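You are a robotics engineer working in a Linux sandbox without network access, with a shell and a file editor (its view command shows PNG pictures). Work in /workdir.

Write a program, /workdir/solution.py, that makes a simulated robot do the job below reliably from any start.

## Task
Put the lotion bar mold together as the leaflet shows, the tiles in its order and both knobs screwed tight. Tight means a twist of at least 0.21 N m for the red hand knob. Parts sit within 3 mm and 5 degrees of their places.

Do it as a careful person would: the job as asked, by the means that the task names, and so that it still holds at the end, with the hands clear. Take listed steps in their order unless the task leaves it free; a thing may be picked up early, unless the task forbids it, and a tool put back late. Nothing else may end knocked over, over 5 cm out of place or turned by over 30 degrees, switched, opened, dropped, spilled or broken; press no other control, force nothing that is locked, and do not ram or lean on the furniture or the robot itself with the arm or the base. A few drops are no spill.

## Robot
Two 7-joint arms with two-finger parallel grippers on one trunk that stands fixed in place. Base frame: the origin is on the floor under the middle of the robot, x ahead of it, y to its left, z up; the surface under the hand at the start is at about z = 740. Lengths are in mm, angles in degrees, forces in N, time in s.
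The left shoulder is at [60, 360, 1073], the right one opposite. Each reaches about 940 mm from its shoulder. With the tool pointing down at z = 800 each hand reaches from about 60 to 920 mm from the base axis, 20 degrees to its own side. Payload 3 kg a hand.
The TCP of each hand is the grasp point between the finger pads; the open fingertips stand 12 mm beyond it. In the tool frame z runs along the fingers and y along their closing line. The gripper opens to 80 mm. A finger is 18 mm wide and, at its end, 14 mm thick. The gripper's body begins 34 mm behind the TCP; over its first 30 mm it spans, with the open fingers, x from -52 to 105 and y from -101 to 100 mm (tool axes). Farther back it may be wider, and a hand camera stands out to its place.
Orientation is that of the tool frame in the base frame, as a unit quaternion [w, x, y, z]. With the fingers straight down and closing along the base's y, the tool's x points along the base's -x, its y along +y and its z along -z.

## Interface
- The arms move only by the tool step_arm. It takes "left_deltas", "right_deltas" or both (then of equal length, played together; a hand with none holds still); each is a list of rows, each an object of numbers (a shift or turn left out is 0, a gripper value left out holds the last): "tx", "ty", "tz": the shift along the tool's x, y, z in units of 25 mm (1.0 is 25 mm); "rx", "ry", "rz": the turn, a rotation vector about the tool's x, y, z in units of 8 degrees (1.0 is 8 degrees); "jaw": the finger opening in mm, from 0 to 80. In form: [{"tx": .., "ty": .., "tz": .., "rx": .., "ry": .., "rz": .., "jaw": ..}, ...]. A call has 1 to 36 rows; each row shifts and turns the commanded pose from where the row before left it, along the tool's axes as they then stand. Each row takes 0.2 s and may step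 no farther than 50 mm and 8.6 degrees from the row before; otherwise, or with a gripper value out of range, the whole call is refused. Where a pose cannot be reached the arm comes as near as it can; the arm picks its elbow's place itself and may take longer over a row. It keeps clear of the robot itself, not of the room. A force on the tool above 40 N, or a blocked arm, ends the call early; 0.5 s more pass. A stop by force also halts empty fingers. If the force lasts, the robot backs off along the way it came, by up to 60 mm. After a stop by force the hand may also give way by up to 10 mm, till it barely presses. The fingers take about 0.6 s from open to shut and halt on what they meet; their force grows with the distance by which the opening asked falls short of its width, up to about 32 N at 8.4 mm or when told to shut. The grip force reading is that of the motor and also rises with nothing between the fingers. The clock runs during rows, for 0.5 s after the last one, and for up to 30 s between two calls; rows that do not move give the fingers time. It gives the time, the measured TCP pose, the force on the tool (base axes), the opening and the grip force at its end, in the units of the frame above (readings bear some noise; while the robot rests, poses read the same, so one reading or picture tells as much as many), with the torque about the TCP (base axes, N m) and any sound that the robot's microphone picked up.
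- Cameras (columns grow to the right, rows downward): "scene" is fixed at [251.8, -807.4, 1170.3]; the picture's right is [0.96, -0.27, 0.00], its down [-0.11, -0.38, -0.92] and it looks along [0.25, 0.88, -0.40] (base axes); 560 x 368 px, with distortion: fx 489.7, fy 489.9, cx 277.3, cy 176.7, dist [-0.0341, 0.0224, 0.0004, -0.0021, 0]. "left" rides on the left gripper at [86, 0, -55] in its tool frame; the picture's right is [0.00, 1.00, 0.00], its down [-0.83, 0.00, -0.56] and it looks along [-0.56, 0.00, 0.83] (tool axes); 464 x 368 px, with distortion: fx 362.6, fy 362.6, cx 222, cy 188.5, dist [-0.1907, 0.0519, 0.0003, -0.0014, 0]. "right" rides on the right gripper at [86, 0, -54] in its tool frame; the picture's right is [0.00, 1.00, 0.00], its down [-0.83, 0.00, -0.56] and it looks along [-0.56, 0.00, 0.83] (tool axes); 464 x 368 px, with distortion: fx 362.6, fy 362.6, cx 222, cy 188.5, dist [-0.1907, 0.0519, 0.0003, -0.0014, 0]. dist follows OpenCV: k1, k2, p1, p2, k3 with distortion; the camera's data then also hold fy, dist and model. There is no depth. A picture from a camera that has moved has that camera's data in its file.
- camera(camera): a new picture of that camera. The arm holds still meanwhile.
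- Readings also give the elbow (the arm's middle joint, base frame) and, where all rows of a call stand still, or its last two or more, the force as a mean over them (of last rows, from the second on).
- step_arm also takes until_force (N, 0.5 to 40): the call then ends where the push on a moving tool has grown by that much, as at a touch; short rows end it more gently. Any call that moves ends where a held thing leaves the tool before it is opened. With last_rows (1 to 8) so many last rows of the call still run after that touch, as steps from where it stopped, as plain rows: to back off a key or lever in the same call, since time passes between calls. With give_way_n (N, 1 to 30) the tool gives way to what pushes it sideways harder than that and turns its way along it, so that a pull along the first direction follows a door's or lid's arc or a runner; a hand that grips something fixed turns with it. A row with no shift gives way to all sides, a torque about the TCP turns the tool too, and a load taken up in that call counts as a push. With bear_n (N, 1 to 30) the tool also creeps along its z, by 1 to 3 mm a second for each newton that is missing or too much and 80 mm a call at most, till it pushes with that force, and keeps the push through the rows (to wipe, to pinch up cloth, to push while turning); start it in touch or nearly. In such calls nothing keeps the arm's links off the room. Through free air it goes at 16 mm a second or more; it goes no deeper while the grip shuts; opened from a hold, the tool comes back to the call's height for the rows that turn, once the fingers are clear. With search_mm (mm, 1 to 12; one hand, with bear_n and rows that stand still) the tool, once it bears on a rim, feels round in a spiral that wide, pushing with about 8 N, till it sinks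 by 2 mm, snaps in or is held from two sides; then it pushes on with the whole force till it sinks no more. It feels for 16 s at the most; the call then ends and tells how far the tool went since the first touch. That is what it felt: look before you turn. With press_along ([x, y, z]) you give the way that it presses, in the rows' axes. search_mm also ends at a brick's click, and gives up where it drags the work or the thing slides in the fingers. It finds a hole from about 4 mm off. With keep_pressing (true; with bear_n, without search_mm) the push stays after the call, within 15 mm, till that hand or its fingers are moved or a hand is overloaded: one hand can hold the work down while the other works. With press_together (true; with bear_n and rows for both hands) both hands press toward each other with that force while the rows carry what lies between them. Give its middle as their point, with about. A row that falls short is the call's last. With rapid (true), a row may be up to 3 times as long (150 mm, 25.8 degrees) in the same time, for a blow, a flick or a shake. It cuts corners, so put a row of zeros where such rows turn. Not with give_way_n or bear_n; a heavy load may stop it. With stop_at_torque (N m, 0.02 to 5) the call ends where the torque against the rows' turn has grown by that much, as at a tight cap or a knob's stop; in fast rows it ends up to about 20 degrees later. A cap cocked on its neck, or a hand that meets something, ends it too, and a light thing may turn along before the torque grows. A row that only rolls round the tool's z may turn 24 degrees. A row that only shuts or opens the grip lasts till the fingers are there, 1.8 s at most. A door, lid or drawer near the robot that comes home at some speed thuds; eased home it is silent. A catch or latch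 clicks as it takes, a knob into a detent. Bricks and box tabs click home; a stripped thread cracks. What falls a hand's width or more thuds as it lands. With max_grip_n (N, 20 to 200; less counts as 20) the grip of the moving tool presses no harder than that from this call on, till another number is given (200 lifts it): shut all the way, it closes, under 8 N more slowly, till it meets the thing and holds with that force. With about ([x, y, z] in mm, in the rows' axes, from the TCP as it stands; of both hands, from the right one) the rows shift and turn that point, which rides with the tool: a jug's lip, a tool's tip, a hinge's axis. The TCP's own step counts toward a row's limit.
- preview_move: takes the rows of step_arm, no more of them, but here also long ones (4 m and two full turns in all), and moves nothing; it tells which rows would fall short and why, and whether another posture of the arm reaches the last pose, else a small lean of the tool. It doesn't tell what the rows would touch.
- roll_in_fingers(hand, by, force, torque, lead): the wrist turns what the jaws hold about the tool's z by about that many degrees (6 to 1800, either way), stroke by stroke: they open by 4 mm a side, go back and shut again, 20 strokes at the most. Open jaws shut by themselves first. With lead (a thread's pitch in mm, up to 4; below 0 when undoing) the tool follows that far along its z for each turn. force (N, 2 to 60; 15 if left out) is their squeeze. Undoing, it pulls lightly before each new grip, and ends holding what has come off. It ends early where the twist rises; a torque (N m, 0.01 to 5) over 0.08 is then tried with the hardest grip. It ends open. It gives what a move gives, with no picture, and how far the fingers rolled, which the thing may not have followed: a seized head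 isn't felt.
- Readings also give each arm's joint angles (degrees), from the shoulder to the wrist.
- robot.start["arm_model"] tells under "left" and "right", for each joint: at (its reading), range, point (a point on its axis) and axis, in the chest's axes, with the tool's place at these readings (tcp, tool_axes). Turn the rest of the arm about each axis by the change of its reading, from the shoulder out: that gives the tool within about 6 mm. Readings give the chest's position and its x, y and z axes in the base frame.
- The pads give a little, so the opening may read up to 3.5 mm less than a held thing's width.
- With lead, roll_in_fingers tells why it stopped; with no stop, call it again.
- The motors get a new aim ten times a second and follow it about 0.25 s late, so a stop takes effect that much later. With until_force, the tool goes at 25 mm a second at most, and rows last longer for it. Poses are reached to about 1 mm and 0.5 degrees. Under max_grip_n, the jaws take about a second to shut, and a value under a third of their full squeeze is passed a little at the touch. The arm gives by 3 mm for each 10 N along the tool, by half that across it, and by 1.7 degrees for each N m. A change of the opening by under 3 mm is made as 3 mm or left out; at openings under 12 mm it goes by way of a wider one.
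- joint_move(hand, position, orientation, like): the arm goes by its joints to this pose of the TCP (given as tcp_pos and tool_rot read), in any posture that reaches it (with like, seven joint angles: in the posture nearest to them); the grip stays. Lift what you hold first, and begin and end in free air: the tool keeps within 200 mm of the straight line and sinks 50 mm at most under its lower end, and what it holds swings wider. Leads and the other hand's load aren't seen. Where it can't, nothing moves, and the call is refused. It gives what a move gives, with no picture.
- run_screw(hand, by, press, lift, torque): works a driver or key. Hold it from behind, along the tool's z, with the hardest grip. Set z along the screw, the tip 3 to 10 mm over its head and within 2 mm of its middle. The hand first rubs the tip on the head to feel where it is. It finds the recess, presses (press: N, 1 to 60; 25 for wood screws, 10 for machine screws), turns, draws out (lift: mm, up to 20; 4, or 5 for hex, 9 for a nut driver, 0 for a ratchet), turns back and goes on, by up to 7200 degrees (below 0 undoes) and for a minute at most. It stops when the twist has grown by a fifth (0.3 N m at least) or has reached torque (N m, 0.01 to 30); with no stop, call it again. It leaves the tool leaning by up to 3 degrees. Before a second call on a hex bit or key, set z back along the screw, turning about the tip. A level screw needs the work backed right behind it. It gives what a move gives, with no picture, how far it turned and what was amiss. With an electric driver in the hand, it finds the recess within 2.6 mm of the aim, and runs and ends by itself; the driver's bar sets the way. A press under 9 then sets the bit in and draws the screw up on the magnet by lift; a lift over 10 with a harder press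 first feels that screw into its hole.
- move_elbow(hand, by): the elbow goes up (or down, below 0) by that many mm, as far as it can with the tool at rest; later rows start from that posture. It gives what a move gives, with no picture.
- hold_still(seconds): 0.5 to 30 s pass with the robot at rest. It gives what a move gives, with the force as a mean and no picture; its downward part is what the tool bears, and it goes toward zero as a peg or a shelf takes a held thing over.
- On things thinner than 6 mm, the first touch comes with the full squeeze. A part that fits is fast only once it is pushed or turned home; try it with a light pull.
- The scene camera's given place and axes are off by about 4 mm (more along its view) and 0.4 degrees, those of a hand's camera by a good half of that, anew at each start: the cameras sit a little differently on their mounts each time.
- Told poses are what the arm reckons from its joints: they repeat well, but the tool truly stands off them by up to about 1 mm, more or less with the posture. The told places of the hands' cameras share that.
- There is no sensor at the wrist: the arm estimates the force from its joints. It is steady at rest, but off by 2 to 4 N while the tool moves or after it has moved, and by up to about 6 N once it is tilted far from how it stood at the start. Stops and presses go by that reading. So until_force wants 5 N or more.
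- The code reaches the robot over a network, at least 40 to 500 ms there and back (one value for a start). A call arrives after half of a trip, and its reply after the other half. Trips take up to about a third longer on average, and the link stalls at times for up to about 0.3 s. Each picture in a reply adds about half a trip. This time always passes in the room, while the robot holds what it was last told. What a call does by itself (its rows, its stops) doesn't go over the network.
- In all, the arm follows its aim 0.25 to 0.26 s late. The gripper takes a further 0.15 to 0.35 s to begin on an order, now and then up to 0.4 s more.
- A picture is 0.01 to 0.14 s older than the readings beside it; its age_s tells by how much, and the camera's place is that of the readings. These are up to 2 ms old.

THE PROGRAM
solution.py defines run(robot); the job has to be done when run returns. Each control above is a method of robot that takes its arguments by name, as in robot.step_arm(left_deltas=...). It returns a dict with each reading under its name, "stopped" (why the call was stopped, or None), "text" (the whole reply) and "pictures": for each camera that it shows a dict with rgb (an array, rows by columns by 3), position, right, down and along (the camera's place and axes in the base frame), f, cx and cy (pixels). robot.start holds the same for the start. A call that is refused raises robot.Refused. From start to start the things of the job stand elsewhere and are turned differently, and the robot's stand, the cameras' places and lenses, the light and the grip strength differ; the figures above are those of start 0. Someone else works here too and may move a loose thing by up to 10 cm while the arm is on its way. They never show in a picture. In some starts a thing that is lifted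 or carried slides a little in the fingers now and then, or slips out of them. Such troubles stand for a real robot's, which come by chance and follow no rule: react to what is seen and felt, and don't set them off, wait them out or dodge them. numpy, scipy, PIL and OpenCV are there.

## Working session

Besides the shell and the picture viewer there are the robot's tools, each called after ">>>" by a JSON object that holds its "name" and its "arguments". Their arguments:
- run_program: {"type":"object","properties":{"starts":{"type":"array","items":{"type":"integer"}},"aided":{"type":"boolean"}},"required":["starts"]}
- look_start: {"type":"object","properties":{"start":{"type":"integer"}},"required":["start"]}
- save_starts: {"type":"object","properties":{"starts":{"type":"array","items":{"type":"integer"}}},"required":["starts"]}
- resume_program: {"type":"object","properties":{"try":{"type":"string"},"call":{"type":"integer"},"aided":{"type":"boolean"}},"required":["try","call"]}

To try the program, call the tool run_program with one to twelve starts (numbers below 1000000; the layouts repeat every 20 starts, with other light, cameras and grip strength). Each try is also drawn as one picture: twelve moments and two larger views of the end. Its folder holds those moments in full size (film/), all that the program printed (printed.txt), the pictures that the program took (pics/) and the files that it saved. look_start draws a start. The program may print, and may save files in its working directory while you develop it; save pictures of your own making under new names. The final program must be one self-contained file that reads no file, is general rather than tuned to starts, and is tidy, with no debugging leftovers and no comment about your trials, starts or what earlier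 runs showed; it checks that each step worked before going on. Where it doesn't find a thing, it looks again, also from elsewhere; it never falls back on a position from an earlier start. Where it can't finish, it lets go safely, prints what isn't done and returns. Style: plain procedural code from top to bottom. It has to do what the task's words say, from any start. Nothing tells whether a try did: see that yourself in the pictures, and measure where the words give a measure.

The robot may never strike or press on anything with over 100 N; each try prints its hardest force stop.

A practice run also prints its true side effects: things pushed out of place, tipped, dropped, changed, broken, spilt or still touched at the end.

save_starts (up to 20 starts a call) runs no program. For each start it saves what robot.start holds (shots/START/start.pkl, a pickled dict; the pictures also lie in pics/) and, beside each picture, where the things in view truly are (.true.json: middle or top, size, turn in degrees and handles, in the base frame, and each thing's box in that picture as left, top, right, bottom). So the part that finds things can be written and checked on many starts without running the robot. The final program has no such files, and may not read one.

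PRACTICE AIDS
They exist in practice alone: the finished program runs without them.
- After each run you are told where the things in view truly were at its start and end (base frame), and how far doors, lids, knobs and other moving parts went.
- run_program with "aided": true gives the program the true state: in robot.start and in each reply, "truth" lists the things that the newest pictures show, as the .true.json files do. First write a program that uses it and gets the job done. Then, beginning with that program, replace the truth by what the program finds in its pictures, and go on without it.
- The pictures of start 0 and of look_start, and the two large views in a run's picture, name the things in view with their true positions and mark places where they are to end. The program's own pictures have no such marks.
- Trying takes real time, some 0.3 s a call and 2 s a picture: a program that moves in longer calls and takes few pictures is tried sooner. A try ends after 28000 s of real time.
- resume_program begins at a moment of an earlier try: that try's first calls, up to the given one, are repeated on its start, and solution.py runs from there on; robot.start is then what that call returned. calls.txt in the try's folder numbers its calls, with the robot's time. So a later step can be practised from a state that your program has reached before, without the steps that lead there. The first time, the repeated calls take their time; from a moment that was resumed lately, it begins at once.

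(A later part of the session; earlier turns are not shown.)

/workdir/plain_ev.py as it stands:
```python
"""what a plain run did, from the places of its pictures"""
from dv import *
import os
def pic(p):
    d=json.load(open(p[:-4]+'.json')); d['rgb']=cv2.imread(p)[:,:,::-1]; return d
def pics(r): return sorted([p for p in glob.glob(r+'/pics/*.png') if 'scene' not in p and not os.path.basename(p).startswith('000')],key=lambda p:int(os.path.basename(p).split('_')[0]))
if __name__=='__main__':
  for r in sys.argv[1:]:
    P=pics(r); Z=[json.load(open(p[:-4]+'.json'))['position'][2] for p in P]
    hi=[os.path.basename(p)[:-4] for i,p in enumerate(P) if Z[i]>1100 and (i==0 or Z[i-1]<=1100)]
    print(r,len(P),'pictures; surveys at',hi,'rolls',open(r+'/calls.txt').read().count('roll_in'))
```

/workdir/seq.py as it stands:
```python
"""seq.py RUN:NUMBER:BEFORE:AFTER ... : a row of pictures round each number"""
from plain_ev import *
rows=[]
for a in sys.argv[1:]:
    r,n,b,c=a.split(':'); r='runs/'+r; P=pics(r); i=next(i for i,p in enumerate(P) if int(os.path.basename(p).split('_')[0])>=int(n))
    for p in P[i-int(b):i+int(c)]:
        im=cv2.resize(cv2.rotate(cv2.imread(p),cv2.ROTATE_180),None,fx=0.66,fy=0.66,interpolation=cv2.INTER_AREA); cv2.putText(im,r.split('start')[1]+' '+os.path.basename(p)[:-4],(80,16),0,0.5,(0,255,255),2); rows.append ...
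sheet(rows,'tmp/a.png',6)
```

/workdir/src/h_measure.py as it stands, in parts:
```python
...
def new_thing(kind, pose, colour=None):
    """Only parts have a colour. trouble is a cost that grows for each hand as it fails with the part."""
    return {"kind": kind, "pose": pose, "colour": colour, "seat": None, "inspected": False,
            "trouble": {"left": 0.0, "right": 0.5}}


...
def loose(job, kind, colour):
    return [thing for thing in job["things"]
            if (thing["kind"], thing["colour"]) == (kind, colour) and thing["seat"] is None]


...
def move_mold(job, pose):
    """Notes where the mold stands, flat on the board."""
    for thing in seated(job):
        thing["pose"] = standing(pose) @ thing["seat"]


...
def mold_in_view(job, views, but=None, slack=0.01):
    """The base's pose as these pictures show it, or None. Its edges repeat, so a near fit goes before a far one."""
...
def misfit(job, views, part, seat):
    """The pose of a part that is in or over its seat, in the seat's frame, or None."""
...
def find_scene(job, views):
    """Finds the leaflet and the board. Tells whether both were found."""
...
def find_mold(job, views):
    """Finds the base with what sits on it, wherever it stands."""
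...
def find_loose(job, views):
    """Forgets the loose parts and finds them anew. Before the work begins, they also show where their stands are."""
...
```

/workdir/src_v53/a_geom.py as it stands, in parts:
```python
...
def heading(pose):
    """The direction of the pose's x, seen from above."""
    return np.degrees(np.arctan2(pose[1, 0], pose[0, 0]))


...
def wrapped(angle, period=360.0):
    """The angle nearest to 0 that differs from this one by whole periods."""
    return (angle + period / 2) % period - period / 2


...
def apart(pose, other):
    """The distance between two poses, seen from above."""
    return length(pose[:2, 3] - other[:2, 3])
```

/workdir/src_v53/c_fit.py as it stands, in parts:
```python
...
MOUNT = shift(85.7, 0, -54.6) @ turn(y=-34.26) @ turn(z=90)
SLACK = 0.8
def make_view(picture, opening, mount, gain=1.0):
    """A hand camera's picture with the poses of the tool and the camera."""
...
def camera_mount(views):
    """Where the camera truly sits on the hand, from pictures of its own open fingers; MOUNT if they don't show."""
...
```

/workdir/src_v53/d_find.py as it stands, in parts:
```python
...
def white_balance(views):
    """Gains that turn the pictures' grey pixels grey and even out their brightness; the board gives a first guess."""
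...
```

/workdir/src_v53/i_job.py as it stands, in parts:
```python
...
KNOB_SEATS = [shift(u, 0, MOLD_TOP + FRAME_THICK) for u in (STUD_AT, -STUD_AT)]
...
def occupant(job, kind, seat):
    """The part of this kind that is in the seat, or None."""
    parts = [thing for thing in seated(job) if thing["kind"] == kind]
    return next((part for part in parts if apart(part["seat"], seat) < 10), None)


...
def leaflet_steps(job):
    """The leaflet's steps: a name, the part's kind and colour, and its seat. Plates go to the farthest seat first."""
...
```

>>> {"name": "run_program", "arguments": {"starts": [152,153,154,155,156,157,158,159,160,161,162,163], "aided": false}}

```text
start 152: the program ran to its end; ended at 1686 s after 693 calls; force stops 0; side effects: none; picture: runs/054_start152/film.png
truly, at the start (base frame, mm): mold base middle [506.0, 26.0, 790.0], turned -89.0 degrees; honeycomb tile middle [567.0, 236.0, 756.0], turned -172.0 degrees; flower tile middle [544.0, 415.0, 746.0], turned -94.0 degrees; leaf tile middle [635.0, 231.0, 756.0], turned -26.0 degrees; star tile middle [391.0, 309.0, 756.0], turned -89.0 degrees; stripe tile middle [583.0, 313.0, 756.0], turned 146.0 degrees; long mold wall middle [368.0, 24.0, 772.0], turned -89.0 degrees; long mold wall middle [414.0, 24.0, 772.0], turned -89.0 degrees; mold end middle [621.0, -217.0, 769.0], turned 1.0 degrees; mold divider middle [578.0, -218.0, 769.0], turned 1.0 degrees; mold divider middle [535.0, -218.0, 769.0], turned 1.0 degrees; mold divider middle [492.0, -219.0, 769.0], turned 1.0 degrees; mold divider middle [449.0, -220.0, 769.0], turned 1.0 degrees; mold end middle [406.0, -221.0, 769.0], turned 1.0 degrees; clamp frame middle [620.0, 28.0, 766.0], turned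 -89.0 degrees; red hand knob middle [427.0, 235.0, 760.0], turned -89.0 degrees
truly, at the end (base frame, mm): mold base middle [501.0, 25.0, 790.0], turned -90.0 degrees; honeycomb tile middle [501.0, 105.0, 776.0], turned 90.0 degrees; flower tile middle [501.0, 65.0, 776.0], turned -90.0 degrees; leaf tile middle [501.0, 26.0, 776.0], turned -90.0 degrees; star tile middle [501.0, -15.0, 776.0], turned -90.0 degrees; stripe tile middle [501.0, -55.0, 776.0], turned 90.0 degrees; long mold wall middle [469.0, 26.0, 786.0], turned -90.0 degrees; long mold wall middle [533.0, 26.0, 786.0], turned -90.0 degrees; mold end middle [501.0, -77.0, 789.0], turned -90.0 degrees; mold divider middle [501.0, 5.0, 789.0], turned -90.0 degrees; mold divider middle [501.0, 45.0, 789.0], turned -90.0 degrees; mold divider middle [501.0, 86.0, 789.0], turned -90.0 degrees; mold divider middle [501.0, -34.0, 789.0], turned 90.0 degrees; mold end middle [501.0, 127.0, 789.0], turned -90.0 degrees; clamp frame middle [502.0, 25.0, 812.0], turned -90.0 degrees; red hand knob middle [501.0, -108.0, 826.0], turned -145.0 degrees
The mold is put together and both knobs are tight.

start 153: the program ran to its end; ended at 1396 s after 561 calls; force stops 0; side effects: none; picture: runs/054_start153/film.png
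truly, at the start (base frame, mm): mold base middle [503.0, -13.0, 790.0], turned -90.0 degrees; honeycomb tile middle [529.0, 193.0, 756.0], turned -4.0 degrees; flower tile middle [401.0, 274.0, 756.0], turned 68.0 degrees; leaf tile middle [620.0, 196.0, 756.0], turned 176.0 degrees; star tile middle [376.0, 389.0, 746.0], turned 64.0 degrees; stripe tile middle [507.0, 308.0, 756.0], turned 26.0 degrees; long mold wall middle [365.0, -12.0, 772.0], turned -90.0 degrees; long mold wall middle [411.0, -12.0, 772.0], turned -90.0 degrees; mold end middle [612.0, -258.0, 769.0], turned 0.0 degrees; mold divider middle [569.0, -258.0, 769.0], turned 0.0 degrees; mold divider middle [526.0, -258.0, 769.0], turned 0.0 degrees; mold divider middle [483.0, -258.0, 769.0], turned 0.0 degrees; mold divider middle [440.0, -257.0, 769.0], turned 0.0 degrees; mold end middle [397.0, -257.0, 769.0], turned 0.0 degrees; clamp frame middle [617.0, -14.0, 766.0], turned -90.0 degrees; red hand knob middle [430.0, 198.0, 760.0], turned -90.0 degrees
truly, at the end (base frame, mm): mold base middle [498.0, -14.0, 790.0], turned -91.0 degrees; honeycomb tile middle [499.0, 66.0, 776.0], turned -91.0 degrees; flower tile middle [499.0, 26.0, 776.0], turned 90.0 degrees; leaf tile middle [498.0, -14.0, 776.0], turned 89.0 degrees; star tile middle [498.0, -54.0, 776.0], turned 89.0 degrees; stripe tile middle [497.0, -94.0, 776.0], turned -91.0 degrees; long mold wall middle [466.0, -14.0, 786.0], turned -91.0 degrees; long mold wall middle [530.0, -14.0, 786.0], turned -91.0 degrees; mold end middle [497.0, -116.0, 789.0], turned -91.0 degrees; mold divider middle [498.0, -34.0, 789.0], turned -90.0 degrees; mold divider middle [499.0, 46.0, 789.0], turned -91.0 degrees; mold divider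 middle [498.0, 6.0, 789.0], turned -90.0 degrees; mold divider middle [498.0, -75.0, 789.0], turned -91.0 degrees; mold end middle [499.0, 88.0, 789.0], turned -90.0 degrees; clamp frame middle [498.0, -15.0, 812.0], turned -91.0 degrees; red hand knob middle [496.0, -147.0, 826.0], turned -154.0 degrees
The mold is put together and both knobs are tight.

start 154: the program ran to its end; ended at 1420 s after 593 calls; force stops 0; side effects: none; picture: runs/054_start154/film.png
truly, at the start (base frame, mm): mold base middle [575.0, 115.0, 790.0], turned -90.0 degrees; honeycomb tile middle [596.0, 314.0, 756.0], turned -46.0 degrees; flower tile middle [687.0, 406.0, 756.0], turned 30.0 degrees; leaf tile middle [676.0, 301.0, 756.0], turned 74.0 degrees; star tile middle [591.0, 391.0, 756.0], turned 51.0 degrees; stripe tile middle [607.0, 495.0, 746.0], turned -169.0 degrees; long mold wall middle [437.0, 116.0, 772.0], turned -90.0 degrees; long mold wall middle [483.0, 116.0, 772.0], turned -90.0 degrees; mold end middle [683.0, -131.0, 769.0], turned 0.0 degrees; mold divider middle [640.0, -130.0, 769.0], turned 0.0 degrees; mold divider middle [597.0, -130.0, 769.0], turned 0.0 degrees; mold divider middle [554.0, -130.0, 769.0], turned 0.0 degrees; mold divider middle [511.0, -129.0, 769.0], turned 0.0 degrees; mold end middle [468.0, -129.0, 769.0], turned 0.0 degrees; clamp frame middle [689.0, 114.0, 766.0], turned -90.0 degrees; red hand knob middle [481.0, 270.0, 760.0], turned 102.0 degrees
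truly, at the end (base frame, mm): mold base middle [571.0, 114.0, 790.0], turned -91.0 degrees; honeycomb tile middle [572.0, 194.0, 776.0], turned -91.0 degrees; flower tile middle [571.0, 154.0, 776.0], turned -91.0 degrees; leaf tile middle [571.0, 114.0, 776.0], turned 89.0 degrees; star tile middle [571.0, 74.0, 776.0], turned 89.0 degrees; stripe tile middle [570.0, 34.0, 776.0], turned 89.0 degrees; long mold wall middle [539.0, 115.0, 786.0], turned -91.0 degrees; long mold wall middle [603.0, 114.0, 786.0], turned -91.0 degrees; mold end middle [569.0, 12.0, 789.0], turned -91.0 degrees; mold divider middle [569.0, 55.0, 789.0], turned -91.0 degrees; mold divider middle [571.0, 134.0, 789.0], turned 89.0 degrees; mold divider middle [572.0, 174.0, 789.0], turned 89.0 degrees; mold divider middle [570.0, 94.0, 789.0], turned 89.0 degrees; mold end middle [572.0, 216.0, 789.0], turned 89.0 degrees; clamp frame middle [572.0, 115.0, 812.0], turned -91.0 degrees; red hand knob middle [568.0, -19.0, 826.0], turned 61.0 degrees
The mold is put together and both knobs are tight.

start 155: the program ran to its end; ended at 1403 s after 571 calls; force stops 0; side effects: none; picture: runs/054_start155/film.png
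truly, at the start (base frame, mm): mold base middle [561.0, -10.0, 790.0], turned -90.0 degrees; honeycomb tile middle [551.0, 200.0, 756.0], turned -90.0 degrees; flower tile middle [625.0, 330.0, 754.0], turned 15.0 degrees; leaf tile middle [627.0, 223.0, 756.0], turned -172.0 degrees; star tile middle [541.0, 380.0, 746.0], turned -66.0 degrees; stripe tile middle [697.0, 268.0, 756.0], turned 158.0 degrees; long mold wall middle [423.0, -10.0, 772.0], turned -90.0 degrees; long mold wall middle [469.0, -10.0, 772.0], turned -90.0 degrees; mold end middle [671.0, -255.0, 769.0], turned 0.0 degrees; mold divider middle [628.0, -255.0, 769.0], turned 0.0 degrees; mold divider middle [585.0, -255.0, 769.0], turned 0.0 degrees; mold divider middle [542.0, -255.0, 769.0], turned 0.0 degrees; mold divider middle [499.0, -255.0, 769.0], turned 0.0 degrees; mold end middle [456.0, -255.0, 769.0], turned 0.0 degrees; clamp frame middle [675.0, -10.0, 766.0], turned -90.0 degrees; red hand knob middle [473.0, 182.0, 760.0], turned 87.0 degrees
truly, at the end (base frame, mm): mold base middle [557.0, -11.0, 790.0], turned -91.0 degrees; honeycomb tile middle [558.0, 69.0, 776.0], turned -90.0 degrees; flower tile middle [557.0, 29.0, 776.0], turned -90.0 degrees; leaf tile middle [557.0, -11.0, 776.0], turned 89.0 degrees; star tile middle [557.0, -51.0, 776.0], turned -90.0 degrees; stripe tile middle [556.0, -91.0, 776.0], turned 89.0 degrees; long mold wall middle [525.0, -11.0, 786.0], turned -91.0 degrees; long mold wall middle [589.0, -12.0, 786.0], turned -91.0 degrees; mold end middle [556.0, -113.0, 789.0], turned -91.0 degrees; mold divider middle [556.0, -72.0, 789.0], turned -91.0 degrees; mold divider middle [557.0, 8.0, 789.0], turned -90.0 degrees; mold divider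 middle [557.0, 48.0, 789.0], turned -90.0 degrees; mold divider middle [557.0, -32.0, 789.0], turned -90.0 degrees; mold end middle [558.0, 90.0, 789.0], turned -90.0 degrees; clamp frame middle [557.0, -11.0, 812.0], turned -91.0 degrees; red hand knob middle [556.0, -144.0, 826.0], turned 26.0 degrees
The mold is put together and both knobs are tight.

start 156: the program ran to its end; ended at 1397 s after 591 calls; force stops 0; side effects: none; picture: runs/054_start156/film.png
truly, at the start (base frame, mm): mold base middle [561.0, 40.0, 790.0], turned -90.0 degrees; honeycomb tile middle [564.0, 250.0, 756.0], turned -126.0 degrees; flower tile middle [628.0, 328.0, 756.0], turned -171.0 degrees; leaf tile middle [651.0, 250.0, 756.0], turned -90.0 degrees; star tile middle [501.0, 390.0, 752.0], turned -9.0 degrees; stripe tile middle [619.0, 412.0, 746.0], turned -89.0 degrees; long mold wall middle [423.0, 40.0, 772.0], turned -90.0 degrees; long mold wall middle [469.0, 40.0, 772.0], turned -90.0 degrees; mold end middle [671.0, -205.0, 769.0], turned 0.0 degrees; mold divider middle [628.0, -205.0, 769.0], turned 0.0 degrees; mold divider middle [585.0, -205.0, 769.0], turned 0.0 degrees; mold divider middle [542.0, -205.0, 769.0], turned 0.0 degrees; mold divider middle [499.0, -205.0, 769.0], turned 0.0 degrees; mold end middle [456.0, -205.0, 769.0], turned 0.0 degrees; clamp frame middle [675.0, 40.0, 766.0], turned -90.0 degrees; red hand knob middle [498.0, 240.0, 760.0], turned 86.0 degrees
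truly, at the end (base frame, mm): mold base middle [557.0, 40.0, 790.0], turned -91.0 degrees; honeycomb tile middle [558.0, 119.0, 776.0], turned -91.0 degrees; flower tile middle [557.0, 79.0, 776.0], turned 89.0 degrees; leaf tile middle [557.0, 39.0, 776.0], turned -91.0 degrees; star tile middle [556.0, -1.0, 776.0], turned -91.0 degrees; stripe tile middle [555.0, -41.0, 776.0], turned -91.0 degrees; long mold wall middle [525.0, 40.0, 786.0], turned -91.0 degrees; long mold wall middle [589.0, 39.0, 786.0], turned -91.0 degrees; mold end middle [555.0, -62.0, 789.0], turned -91.0 degrees; mold divider middle [556.0, -21.0, 789.0], turned -91.0 degrees; mold divider middle [558.0, 59.0, 789.0], turned -90.0 degrees; mold divider middle [558.0, 99.0, 789.0], turned -91.0 degrees; mold divider middle [557.0, 19.0, 789.0], turned -91.0 degrees; mold end middle [559.0, 142.0, 789.0], turned -90.0 degrees; clamp frame middle [557.0, 39.0, 812.0], turned -91.0 degrees; red hand knob middle [554.0, -93.0, 826.0], turned 36.0 degrees
The mold is put together and both knobs are tight.

start 157: the program ran to its end; ended at 1347 s after 584 calls; force stops 0; side effects: none; picture: runs/054_start157/film.png
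truly, at the start (base frame, mm): mold base middle [611.0, -10.0, 790.0], turned -90.0 degrees; honeycomb tile middle [611.0, 195.0, 756.0], turned -49.0 degrees; flower tile middle [492.0, 377.0, 746.0], turned 71.0 degrees; leaf tile middle [748.0, 182.0, 756.0], turned 157.0 degrees; star tile middle [686.0, 342.0, 752.0], turned 180.0 degrees; stripe tile middle [588.0, 358.0, 746.0], turned 80.0 degrees; long mold wall middle [473.0, -10.0, 772.0], turned -90.0 degrees; long mold wall middle [519.0, -10.0, 772.0], turned -90.0 degrees; mold end middle [721.0, -255.0, 769.0], turned 0.0 degrees; mold divider middle [678.0, -255.0, 769.0], turned 0.0 degrees; mold divider middle [635.0, -255.0, 769.0], turned 0.0 degrees; mold divider middle [592.0, -255.0, 769.0], turned 0.0 degrees; mold divider middle [549.0, -255.0, 769.0], turned 0.0 degrees; mold end middle [506.0, -255.0, 769.0], turned 0.0 degrees; clamp frame middle [725.0, -10.0, 766.0], turned -90.0 degrees; red hand knob middle [527.0, 184.0, 760.0], turned -80.0 degrees
truly, at the end (base frame, mm): mold base middle [608.0, -10.0, 790.0], turned -92.0 degrees; honeycomb tile middle [610.0, 69.0, 776.0], turned -92.0 degrees; flower tile middle [609.0, 29.0, 776.0], turned 88.0 degrees; leaf tile middle [609.0, -11.0, 776.0], turned 88.0 degrees; star tile middle [608.0, -51.0, 776.0], turned 88.0 degrees; stripe tile middle [606.0, -91.0, 776.0], turned 88.0 degrees; long mold wall middle [576.0, -10.0, 786.0], turned -92.0 degrees; long mold wall middle [640.0, -12.0, 786.0], turned -92.0 degrees; mold end middle [605.0, -113.0, 789.0], turned -92.0 degrees; mold divider middle [606.0, -71.0, 789.0], turned -92.0 degrees; mold divider middle [609.0, 9.0, 789.0], turned -92.0 degrees; mold divider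 middle [610.0, 49.0, 789.0], turned -92.0 degrees; mold divider middle [608.0, -31.0, 789.0], turned -92.0 degrees; mold end middle [611.0, 91.0, 789.0], turned -92.0 degrees; clamp frame middle [609.0, -11.0, 812.0], turned -92.0 degrees; red hand knob middle [604.0, -143.0, 826.0], turned -150.0 degrees
The mold is put together and both knobs are tight.

start 158: the program ran to its end; ended at 1470 s after 573 calls; force stops 0; side effects: none; picture: runs/054_start158/film.png
truly, at the start (base frame, mm): mold base middle [521.0, 14.0, 790.0], turned -91.0 degrees; honeycomb tile middle [541.0, 233.0, 756.0], turned 175.0 degrees; flower tile middle [470.0, 414.0, 746.0], turned -93.0 degrees; leaf tile middle [629.0, 228.0, 756.0], turned 154.0 degrees; star tile middle [444.0, 288.0, 756.0], turned -158.0 degrees; stripe tile middle [525.0, 337.0, 756.0], turned 81.0 degrees; long mold wall middle [383.0, 17.0, 772.0], turned -91.0 degrees; long mold wall middle [429.0, 16.0, 772.0], turned -91.0 degrees; mold end middle [626.0, -233.0, 769.0], turned -1.0 degrees; mold divider middle [583.0, -232.0, 769.0], turned -1.0 degrees; mold divider middle [540.0, -231.0, 769.0], turned -1.0 degrees; mold divider middle [497.0, -230.0, 769.0], turned -1.0 degrees; mold divider middle [454.0, -229.0, 769.0], turned -1.0 degrees; mold end middle [411.0, -228.0, 769.0], turned -1.0 degrees; clamp frame middle [635.0, 12.0, 766.0], turned -91.0 degrees; red hand knob middle [451.0, 226.0, 760.0], turned -91.0 degrees
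truly, at the end (base frame, mm): mold base middle [513.0, 11.0, 790.0], turned -94.0 degrees; honeycomb tile middle [519.0, 91.0, 776.0], turned 86.0 degrees; flower tile middle [516.0, 51.0, 776.0], turned -94.0 degrees; leaf tile middle [513.0, 11.0, 776.0], turned 86.0 degrees; star tile middle [510.0, -29.0, 776.0], turned 86.0 degrees; stripe tile middle [507.0, -69.0, 776.0], turned 86.0 degrees; long mold wall middle [481.0, 13.0, 786.0], turned -94.0 degrees; long mold wall middle [545.0, 9.0, 786.0], turned -94.0 degrees; mold end middle [505.0, -91.0, 789.0], turned -94.0 degrees; mold divider middle [509.0, -49.0, 789.0], turned -94.0 degrees; mold divider middle [514.0, 31.0, 789.0], turned -94.0 degrees; mold divider middle [517.0, 71.0, 789.0], turned -94.0 degrees; mold divider middle [512.0, -9.0, 789.0], turned -94.0 degrees; mold end middle [520.0, 113.0, 789.0], turned -94.0 degrees; clamp frame middle [513.0, 11.0, 812.0], turned -94.0 degrees; red hand knob middle [503.0, -121.0, 826.0], turned -167.0 degrees
The mold is put together and both knobs are tight.

start 159: the program ran to its end; ended at 1427 s after 578 calls; force stops 0; side effects: none; picture: runs/054_start159/film.png
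truly, at the start (base frame, mm): mold base middle [569.0, -41.0, 790.0], turned -91.0 degrees; honeycomb tile middle [565.0, 198.0, 756.0], turned 138.0 degrees; flower tile middle [679.0, 360.0, 746.0], turned 1.0 degrees; leaf tile middle [652.0, 145.0, 756.0], turned 179.0 degrees; star tile middle [560.0, 273.0, 756.0], turned -11.0 degrees; stripe tile middle [503.0, 365.0, 746.0], turned 86.0 degrees; long mold wall middle [431.0, -40.0, 772.0], turned -91.0 degrees; long mold wall middle [477.0, -40.0, 772.0], turned -91.0 degrees; mold end middle [676.0, -288.0, 769.0], turned -1.0 degrees; mold divider middle [633.0, -287.0, 769.0], turned -1.0 degrees; mold divider middle [590.0, -287.0, 769.0], turned -1.0 degrees; mold divider middle [547.0, -286.0, 769.0], turned -1.0 degrees; mold divider middle [504.0, -286.0, 769.0], turned -1.0 degrees; mold end middle [461.0, -285.0, 769.0], turned -1.0 degrees; clamp frame middle [683.0, -43.0, 766.0], turned -91.0 degrees; red hand knob middle [496.0, 170.0, 760.0], turned -91.0 degrees
truly, at the end (base frame, mm): mold base middle [564.0, -43.0, 790.0], turned -93.0 degrees; honeycomb tile middle [568.0, 37.0, 776.0], turned 88.0 degrees; flower tile middle [566.0, -3.0, 776.0], turned -93.0 degrees; leaf tile middle [564.0, -43.0, 776.0], turned 87.0 degrees; star tile middle [563.0, -83.0, 776.0], turned -93.0 degrees; stripe tile middle [561.0, -123.0, 776.0], turned 87.0 degrees; long mold wall middle [533.0, -41.0, 786.0], turned -93.0 degrees; long mold wall middle [596.0, -44.0, 786.0], turned -93.0 degrees; mold end middle [560.0, -145.0, 789.0], turned -93.0 degrees; mold divider middle [561.0, -103.0, 789.0], turned -93.0 degrees; mold divider middle [565.0, -23.0, 789.0], turned -93.0 degrees;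 mold divider middle [567.0, 17.0, 789.0], turned -93.0 degrees; mold divider middle [563.0, -63.0, 789.0], turned -93.0 degrees; mold end middle [569.0, 59.0, 789.0], turned -93.0 degrees; clamp frame middle [565.0, -43.0, 812.0], turned -93.0 degrees; red hand knob middle [570.0, 90.0, 826.0], turned -93.0 degrees
The mold is put together and both knobs are tight.

start 160: the program ran to its end; ended at 1504 s after 569 calls; force stops 0; side effects: none; picture: runs/054_start160/film.png
truly, at the start (base frame, mm): mold base middle [511.0, -60.0, 790.0], turned -90.0 degrees; honeycomb tile middle [510.0, 135.0, 756.0], turned -55.0 degrees; flower tile middle [526.0, 323.0, 746.0], turned 97.0 degrees; leaf tile middle [626.0, 127.0, 756.0], turned -95.0 degrees; star tile middle [447.0, 291.0, 752.0], turned 144.0 degrees; stripe tile middle [614.0, 329.0, 746.0], turned -102.0 degrees; long mold wall middle [373.0, -60.0, 772.0], turned -90.0 degrees; long mold wall middle [419.0, -60.0, 772.0], turned -90.0 degrees; mold end middle [621.0, -305.0, 769.0], turned 0.0 degrees; mold divider middle [578.0, -305.0, 769.0], turned 0.0 degrees; mold divider middle [535.0, -305.0, 769.0], turned 0.0 degrees; mold divider middle [492.0, -305.0, 769.0], turned 0.0 degrees; mold divider middle [449.0, -305.0, 769.0], turned 0.0 degrees; mold end middle [406.0, -305.0, 769.0], turned 0.0 degrees; clamp frame middle [625.0, -60.0, 766.0], turned -90.0 degrees; red hand knob middle [436.0, 150.0, 760.0], turned -90.0 degrees
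truly, at the end (base frame, mm): mold base middle [506.0, -61.0, 790.0], turned -90.0 degrees; honeycomb tile middle [506.0, 19.0, 776.0], turned -90.0 degrees; flower tile middle [506.0, -21.0, 776.0], turned 89.0 degrees; leaf tile middle [506.0, -61.0, 776.0], turned -90.0 degrees; star tile middle [506.0, -101.0, 776.0], turned 90.0 degrees; stripe tile middle [506.0, -141.0, 776.0], turned -90.0 degrees; long mold wall middle [474.0, -61.0, 786.0], turned -90.0 degrees; long mold wall middle [538.0, -61.0, 786.0], turned -90.0 degrees; mold end middle [506.0, -163.0, 789.0], turned -90.0 degrees; mold divider middle [506.0, -121.0, 789.0], turned -90.0 degrees; mold divider middle [506.0, -41.0, 789.0], turned -90.0 degrees; mold divider middle [506.0, -1.0, 789.0], turned -90.0 degrees; mold divider middle [506.0, -81.0, 789.0], turned -90.0 degrees; mold end middle [506.0, 41.0, 789.0], turned -90.0 degrees; clamp frame middle [507.0, -61.0, 812.0], turned -90.0 degrees; red hand knob middle [506.0, -194.0, 826.0], turned -145.0 degrees
The mold is put together and both knobs are tight.

start 161: the program ran to its end; ended at 1401 s after 558 calls; force stops 0; side effects: none; picture: runs/054_start161/film.png
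truly, at the start (base frame, mm): mold base middle [661.0, 140.0, 790.0], turned -90.0 degrees; honeycomb tile middle [651.0, 350.0, 756.0], turned -90.0 degrees; flower tile middle [531.0, 527.0, 746.0], turned 64.0 degrees; leaf tile middle [763.0, 359.0, 756.0], turned -155.0 degrees; star tile middle [640.0, 535.0, 746.0], turned 103.0 degrees; stripe tile middle [732.0, 483.0, 753.0], turned -15.0 degrees; long mold wall middle [523.0, 140.0, 772.0], turned -90.0 degrees; long mold wall middle [569.0, 140.0, 772.0], turned -90.0 degrees; mold end middle [771.0, -105.0, 769.0], turned 0.0 degrees; mold divider middle [728.0, -105.0, 769.0], turned 0.0 degrees; mold divider middle [685.0, -105.0, 769.0], turned 0.0 degrees; mold divider middle [642.0, -105.0, 769.0], turned 0.0 degrees; mold divider middle [599.0, -105.0, 769.0], turned 0.0 degrees; mold end middle [556.0, -105.0, 769.0], turned 0.0 degrees; clamp frame middle [775.0, 140.0, 766.0], turned -90.0 degrees; red hand knob middle [586.0, 350.0, 760.0], turned -90.0 degrees
truly, at the end (base frame, mm): mold base middle [657.0, 140.0, 790.0], turned -91.0 degrees; honeycomb tile middle [658.0, 220.0, 776.0], turned -91.0 degrees; flower tile middle [657.0, 180.0, 776.0], turned -91.0 degrees; leaf tile middle [657.0, 140.0, 776.0], turned 89.0 degrees; star tile middle [656.0, 100.0, 776.0], turned 89.0 degrees; stripe tile middle [656.0, 60.0, 776.0], turned -91.0 degrees; long mold wall middle [625.0, 140.0, 786.0], turned -91.0 degrees; long mold wall middle [689.0, 139.0, 786.0], turned -91.0 degrees; mold end middle [655.0, 37.0, 789.0], turned -91.0 degrees; mold divider middle [656.0, 79.0, 789.0], turned -91.0 degrees; mold divider middle [657.0, 119.0, 789.0], turned 89.0 degrees; mold divider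 middle [658.0, 199.0, 789.0], turned 89.0 degrees; mold divider middle [657.0, 159.0, 789.0], turned 89.0 degrees; mold end middle [659.0, 241.0, 789.0], turned 89.0 degrees; clamp frame middle [657.0, 139.0, 812.0], turned -91.0 degrees; red hand knob middle [654.0, 7.0, 826.0], turned -130.0 degrees
The mold is put together and both knobs are tight.

start 162: the program ran to its end; ended at 1590 s after 660 calls; force stops 0; side effects: none; picture: runs/054_start162/film.png
truly, at the start (base frame, mm): mold base middle [561.0, 90.0, 790.0], turned -90.0 degrees; honeycomb tile middle [568.0, 282.0, 756.0], turned 6.0 degrees; flower tile middle [594.0, 366.0, 756.0], turned 137.0 degrees; leaf tile middle [695.0, 293.0, 756.0], turned 93.0 degrees; star tile middle [618.0, 471.0, 746.0], turned 120.0 degrees; stripe tile middle [501.0, 365.0, 756.0], turned -18.0 degrees; long mold wall middle [423.0, 90.0, 772.0], turned -90.0 degrees; long mold wall middle [469.0, 90.0, 772.0], turned -90.0 degrees; mold end middle [671.0, -155.0, 769.0], turned 0.0 degrees; mold divider middle [628.0, -155.0, 769.0], turned 0.0 degrees; mold divider middle [585.0, -155.0, 769.0], turned 0.0 degrees; mold divider middle [542.0, -155.0, 769.0], turned 0.0 degrees; mold divider middle [499.0, -155.0, 769.0], turned 0.0 degrees; mold end middle [456.0, -155.0, 769.0], turned 0.0 degrees; clamp frame middle [675.0, 90.0, 766.0], turned -90.0 degrees; red hand knob middle [504.0, 275.0, 760.0], turned -54.0 degrees
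truly, at the end (base frame, mm): mold base middle [554.0, 89.0, 790.0], turned -92.0 degrees; honeycomb tile middle [557.0, 169.0, 776.0], turned -92.0 degrees; flower tile middle [556.0, 129.0, 776.0], turned 88.0 degrees; leaf tile middle [555.0, 89.0, 776.0], turned -92.0 degrees; star tile middle [553.0, 49.0, 776.0], turned 88.0 degrees; stripe tile middle [552.0, 9.0, 776.0], turned -92.0 degrees; long mold wall middle [523.0, 90.0, 786.0], turned -92.0 degrees; long mold wall middle [586.0, 88.0, 786.0], turned -92.0 degrees; mold end middle [551.0, -13.0, 789.0], turned -92.0 degrees; mold divider middle [552.0, 29.0, 789.0], turned -92.0 degrees; mold divider middle [555.0, 108.0, 789.0], turned 88.0 degrees; mold divider middle [556.0, 149.0, 789.0], turned 88.0 degrees; mold divider middle [554.0, 69.0, 789.0], turned -92.0 degrees; mold end middle [558.0, 191.0, 789.0], turned 88.0 degrees; clamp frame middle [554.0, 89.0, 812.0], turned -92.0 degrees; red hand knob middle [550.0, -44.0, 826.0], turned -118.0 degrees
The mold is put together and both knobs are tight.

start 163: the program ran to its end; ended at 1494 s after 605 calls; force stops 0; side effects: none; picture: runs/054_start163/film.png
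truly, at the start (base frame, mm): mold base middle [611.0, 40.0, 790.0], turned -90.0 degrees; honeycomb tile middle [601.0, 250.0, 756.0], turned -90.0 degrees; flower tile middle [766.0, 426.0, 746.0], turned 156.0 degrees; leaf tile middle [748.0, 244.0, 756.0], turned 83.0 degrees; star tile middle [519.0, 346.0, 756.0], turned -169.0 degrees; stripe tile middle [694.0, 314.0, 756.0], turned -32.0 degrees; long mold wall middle [473.0, 40.0, 772.0], turned -90.0 degrees; long mold wall middle [519.0, 40.0, 772.0], turned -90.0 degrees; mold end middle [721.0, -205.0, 769.0], turned 0.0 degrees; mold divider middle [678.0, -205.0, 769.0], turned 0.0 degrees; mold divider middle [635.0, -205.0, 769.0], turned 0.0 degrees; mold divider middle [592.0, -205.0, 769.0], turned 0.0 degrees; mold divider middle [549.0, -205.0, 769.0], turned 0.0 degrees; mold end middle [506.0, -205.0, 769.0], turned 0.0 degrees; clamp frame middle [725.0, 40.0, 766.0], turned -90.0 degrees; red hand knob middle [527.0, 193.0, 760.0], turned 102.0 degrees
truly, at the end (base frame, mm): mold base middle [605.0, 38.0, 790.0], turned -92.0 degrees; honeycomb tile middle [608.0, 118.0, 776.0], turned -92.0 degrees; flower tile middle [607.0, 79.0, 776.0], turned 88.0 degrees; leaf tile middle [606.0, 38.0, 776.0], turned -92.0 degrees; star tile middle [604.0, -1.0, 776.0], turned 88.0 degrees; stripe tile middle [603.0, -42.0, 776.0], turned -92.0 degrees; long mold wall middle [573.0, 40.0, 786.0], turned -92.0 degrees; long mold wall middle [637.0, 38.0, 786.0], turned -92.0 degrees; mold end middle [602.0, -63.0, 789.0], turned -92.0 degrees; mold divider middle [603.0, -21.0, 789.0], turned -92.0 degrees; mold divider middle [606.0, 59.0, 789.0], turned -92.0 degrees; mold divider middle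 [607.0, 99.0, 789.0], turned -92.0 degrees; mold divider middle [605.0, 18.0, 789.0], turned -92.0 degrees; mold end middle [609.0, 140.0, 789.0], turned -92.0 degrees; clamp frame middle [606.0, 39.0, 812.0], turned -92.0 degrees; red hand knob middle [601.0, -95.0, 826.0], turned 10.0 degrees
The mold is put together and both knobs are tight.
```

```bash
cd /workdir; cat endpics.py; python plain_ev.py runs/053_* runs/054_*; python endpics.py runs/054_*; ls -l tmp/end*.png
```

```text
import sys,glob,cv2,numpy as np,os
ims=[]
for r in sys.argv[1:]:
    for p in sorted(glob.glob(r+'/pics/*.png'),key=lambda p:int(os.path.basename(p).split('_')[0]))[-2:]:
        im=cv2.rotate(cv2.imread(p),cv2.ROTATE_180); cv2.putText(im,r.split('start')[1]+' '+os.path.basename(p)[:-4],(130,18),0,0.55,(0,255,255),2); ims.append(im)
while len(ims)%4: ims.append(ims[0]*0)
for k in range(0,len(ims),12):
    part=ims[k:k+12]; cv2.imwrite(f'tmp/end{k//12}.png',np.vstack([np.hstack(part[i:i+4]) for i in range(0,len(part),4)]))
runs/053_start141 151 pictures; surveys at ['006_left'] rolls 11
runs/053_start147 164 pictures; surveys at ['006_left', '103_left'] rolls 10
runs/054_start152 183 pictures; surveys at ['006_left', '355_left', '452_left', '518_left'] rolls 10
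runs/054_start153 144 pictures; surveys at ['006_left'] rolls 10
runs/054_start154 152 pictures; surveys at ['006_left'] rolls 12
runs/054_start155 151 pictures; surveys at ['006_left'] rolls 10
runs/054_start156 153 pictures; surveys at ['006_left'] rolls 12
runs/054_start157 164 pictures; surveys at ['006_left', '309_left'] rolls 12
runs/054_start158 152 pictures; surveys at ['006_left'] rolls 10
runs/054_start159 151 pictures; surveys at ['006_left'] rolls 10
runs/054_start160 144 pictures; surveys at ['006_left'] rolls 10
runs/054_start161 155 pictures; surveys at ['006_left'] rolls 12
runs/054_start162 173 pictures; surveys at ['006_left', '076_left'] rolls 12
runs/054_start163 159 pictures; surveys at ['006_left'] rolls 10
-rw-r--r-- 1 agent agent 2978110 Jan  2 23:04 tmp/end0.png
-rw-r--r-- 1 agent agent 3255127 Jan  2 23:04 tmp/end1.png
```

View /workdir/tmp/end0.png

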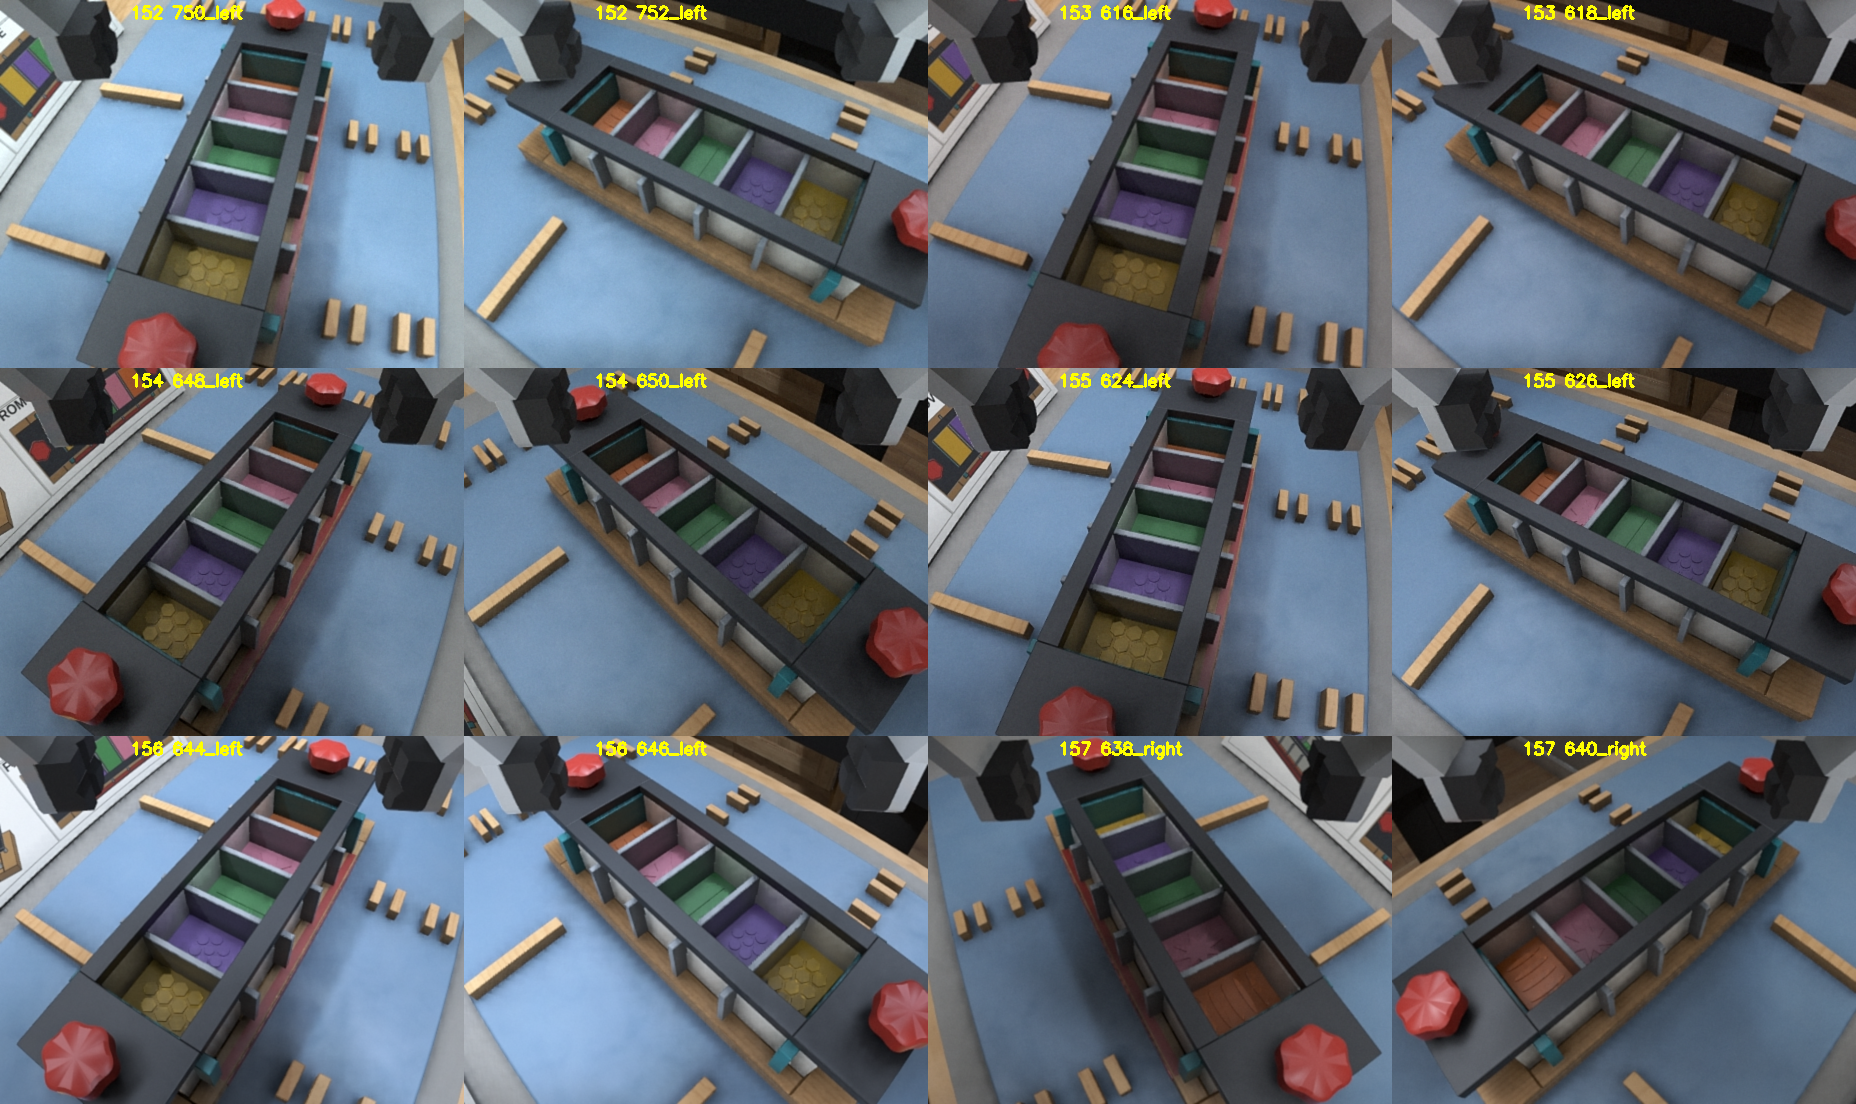

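View /workdir/tmp/end1.png

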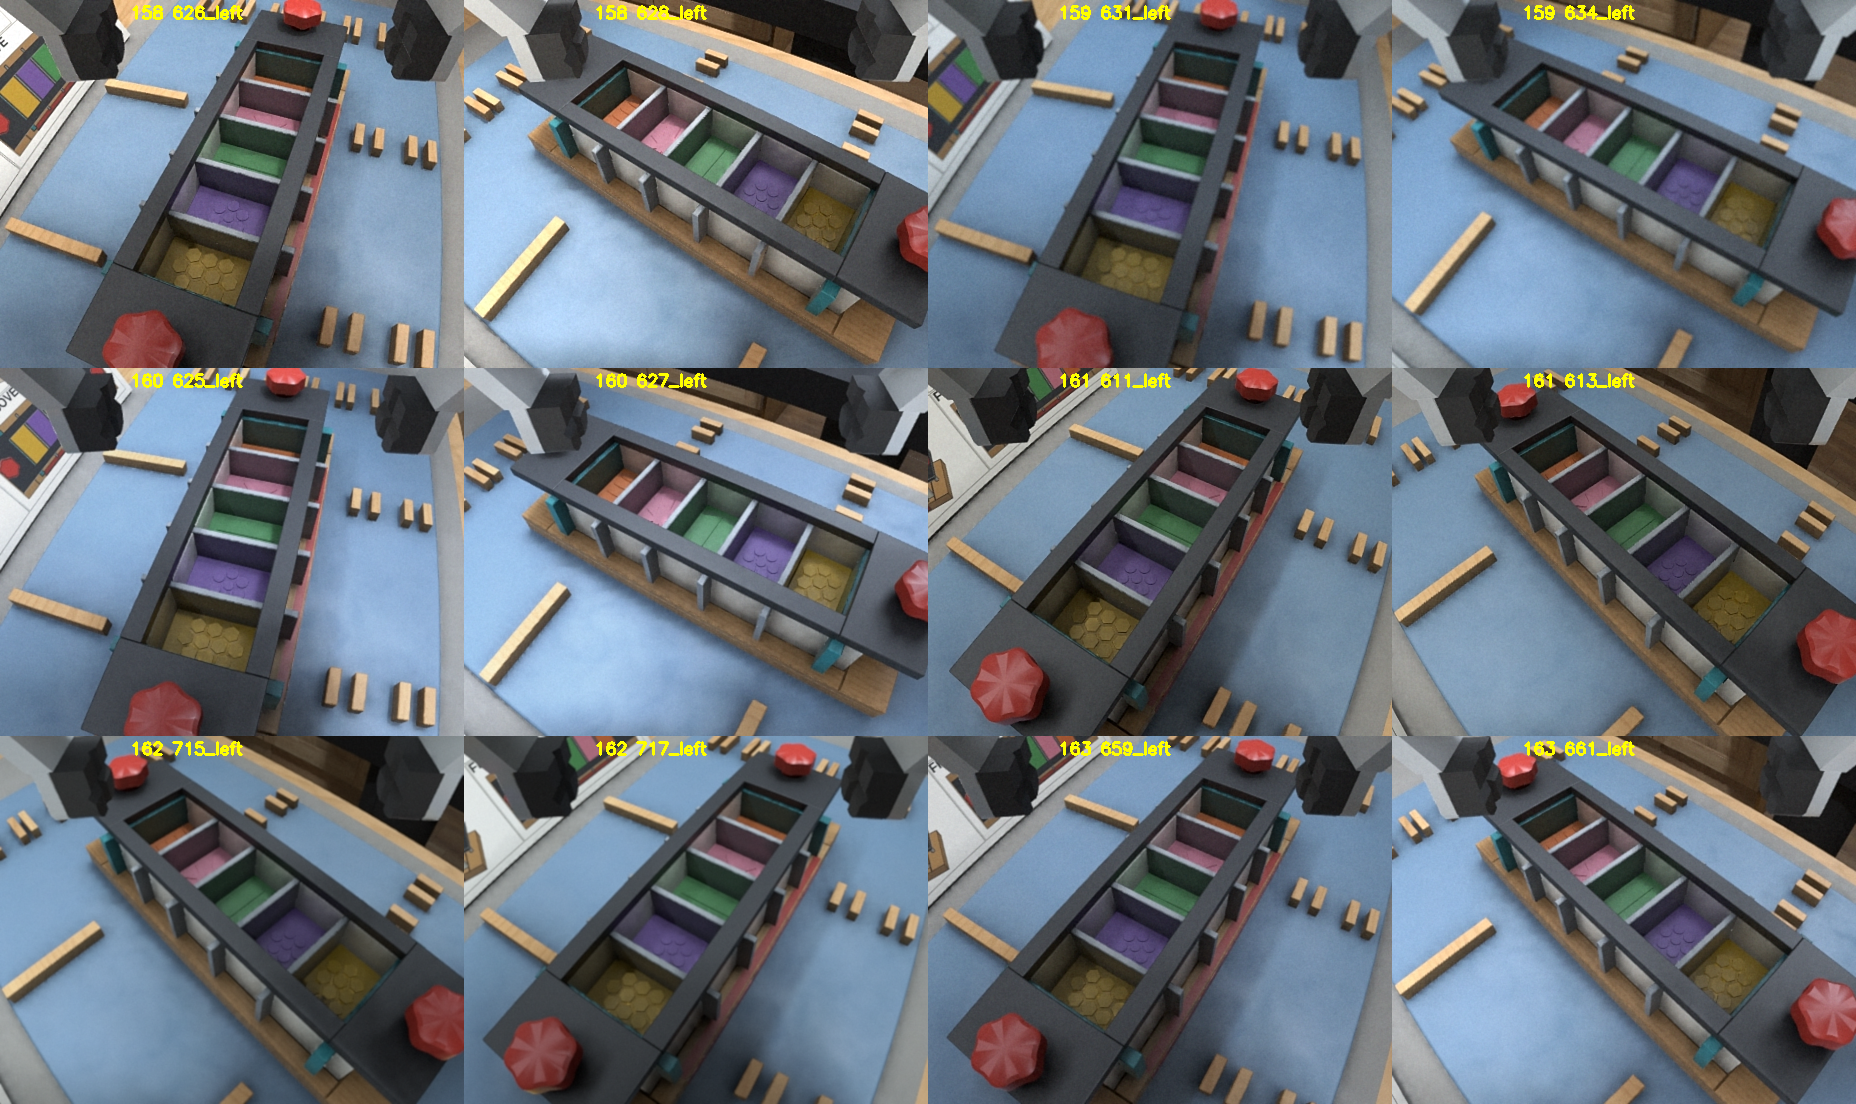

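```bash
cd /workdir && cat > t_final.py <<'E'
"""height of both knobs over the frame, from the last close look at each"""
from plain_ev import *
for r in sys.argv[1:]:
    P=pics(r); hand=lambda p:os.path.basename(p).split('_')[1][0]
    cal={}
    for h in (0,5):
        v=[make_view(pic(p),80,MOUNT) for p in P[h:h+5]]; cal[hand(P[h])]=camera_mount(v),white_balance(v)
    V=[make_view(pic(p),80,*cal[hand(p)]) for p in P[:10]]
    job={"things":[],"board":None,"base":None,"order":None}
    find_scene(job,V); find_mold(job,V); find_loose(job,V)
    for name,kind,colour,seat in leaflet_steps(job):
        parts=loose(job,kind,colour)
        if not parts: job['things'].append(new_thing(kind,np.eye(4),colour)); parts=loose(job,kind,colour)
        parts[0]['seat']=seat
    move_mold(job,job['base']['pose'])
    last=[make_view(pic(p),80,*cal[hand(p)]) for p in P[-2:]]
    mold_in_view(job,last,slack=SLACK); out=[]
    for p in P[-4:-2]+P[-6:-4]:
        v=make_view(pic(p),48,*cal[hand(p)])
        seat=min(KNOB_SEATS,key=lambda s:apart(job['base']['pose']@s,v['tool'])); k=occupant(job,'knob',seat)
        off=misfit(job,[v],k,seat); out.append((int(np.sign(seat[0,3])),None if off is None else round(float(off[2,3]),1),None if off is None else round(float(wrapped(heading(off),60)))))
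    print(r,job['order'],sorted(out,key=lambda o:o[0]))
E
python t_final.py runs/053_* runs/054_*; python seq.py 054_start152:355:9:3 054_start152:452:3:3 054_start152:518:6:0 054_start157:309:9:3 054_start162:76:6:0 053_start147:103:6:0
```

```text
runs/053_start141 ['yellow', 'purple', 'green', 'pink', 'orange'] [(-1, 1.1, 11), (-1, 1.1, 9), (1, 0.6, -22), (1, 0.7, -23)]
runs/053_start147 ['yellow', 'purple', 'green', 'pink', 'orange'] [(-1, 1.1, 27), (-1, 1.3, 26), (1, 0.6, 3), (1, 1.1, -4)]
runs/054_start152 ['yellow', 'purple', 'green', 'pink', 'orange'] [(-1, 1.2, 6), (-1, 1.7, 5), (1, 1.4, -24), (1, 0.7, -25)]
runs/054_start153 ['yellow', 'purple', 'green', 'pink', 'orange'] [(-1, 1.4, -15), (-1, 1.4, -15), (1, 1.9, 27), (1, 1.8, 27)]
runs/054_start154 ['yellow', 'purple', 'green', 'pink', 'orange'] [(-1, 0.8, -6), (-1, 1.6, -9), (1, 1.6, 2), (1, 1.2, 3)]
runs/054_start155 ['yellow', 'purple', 'green', 'pink', 'orange'] [(-1, 1.1, 26), (-1, 1.5, 22), (1, 1.7, 26), (1, 1.5, 27)]
runs/054_start156 ['yellow', 'purple', 'green', 'pink', 'orange'] [(-1, 1.0, -6), (-1, 1.3, -9), (1, 1.6, -23), (1, 1.6, -23)]
runs/054_start157 ['yellow', 'purple', 'green', 'pink', 'orange'] [(-1, 1.0, 26), (-1, 1.1, 24), (1, 0.9, -28), (1, 1.3, -28)]
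runs/054_start158 ['yellow', 'purple', 'green', 'pink', 'orange'] [(-1, 1.2, 0), (-1, 1.2, 0), (1, 1.8, 18), (1, 2.0, 17)]
runs/054_start159 ['yellow', 'purple', 'green', 'pink', 'orange'] [(-1, 1.3, 29), (-1, 1.7, -28), (1, 1.4, 19), (1, 1.9, 17)]
runs/054_start160 ['yellow', 'purple', 'green', 'pink', 'orange'] [(-1, 0.9, 11), (-1, 1.2, 7), (1, 1.3, -24), (1, 1.1, -25)]
runs/054_start161 ['yellow', 'purple', 'green', 'pink', 'orange'] [(-1, 1.1, 20), (-1, 1.1, 19), (1, 0.7, -7), (1, 0.7, -9)]
runs/054_start162 ['yellow', 'purple', 'green', 'pink', 'orange'] [(-1, 1.5, 18), (-1, 1.4, 17), (1, 1.5, 4), (1, 1.8, 3)]
runs/054_start163 ['yellow', 'purple', 'green', 'pink', 'orange'] [(-1, 1.1, 29), (-1, 1.5, 30), (1, 1.6, 13), (1, 1.4, 12)]
```

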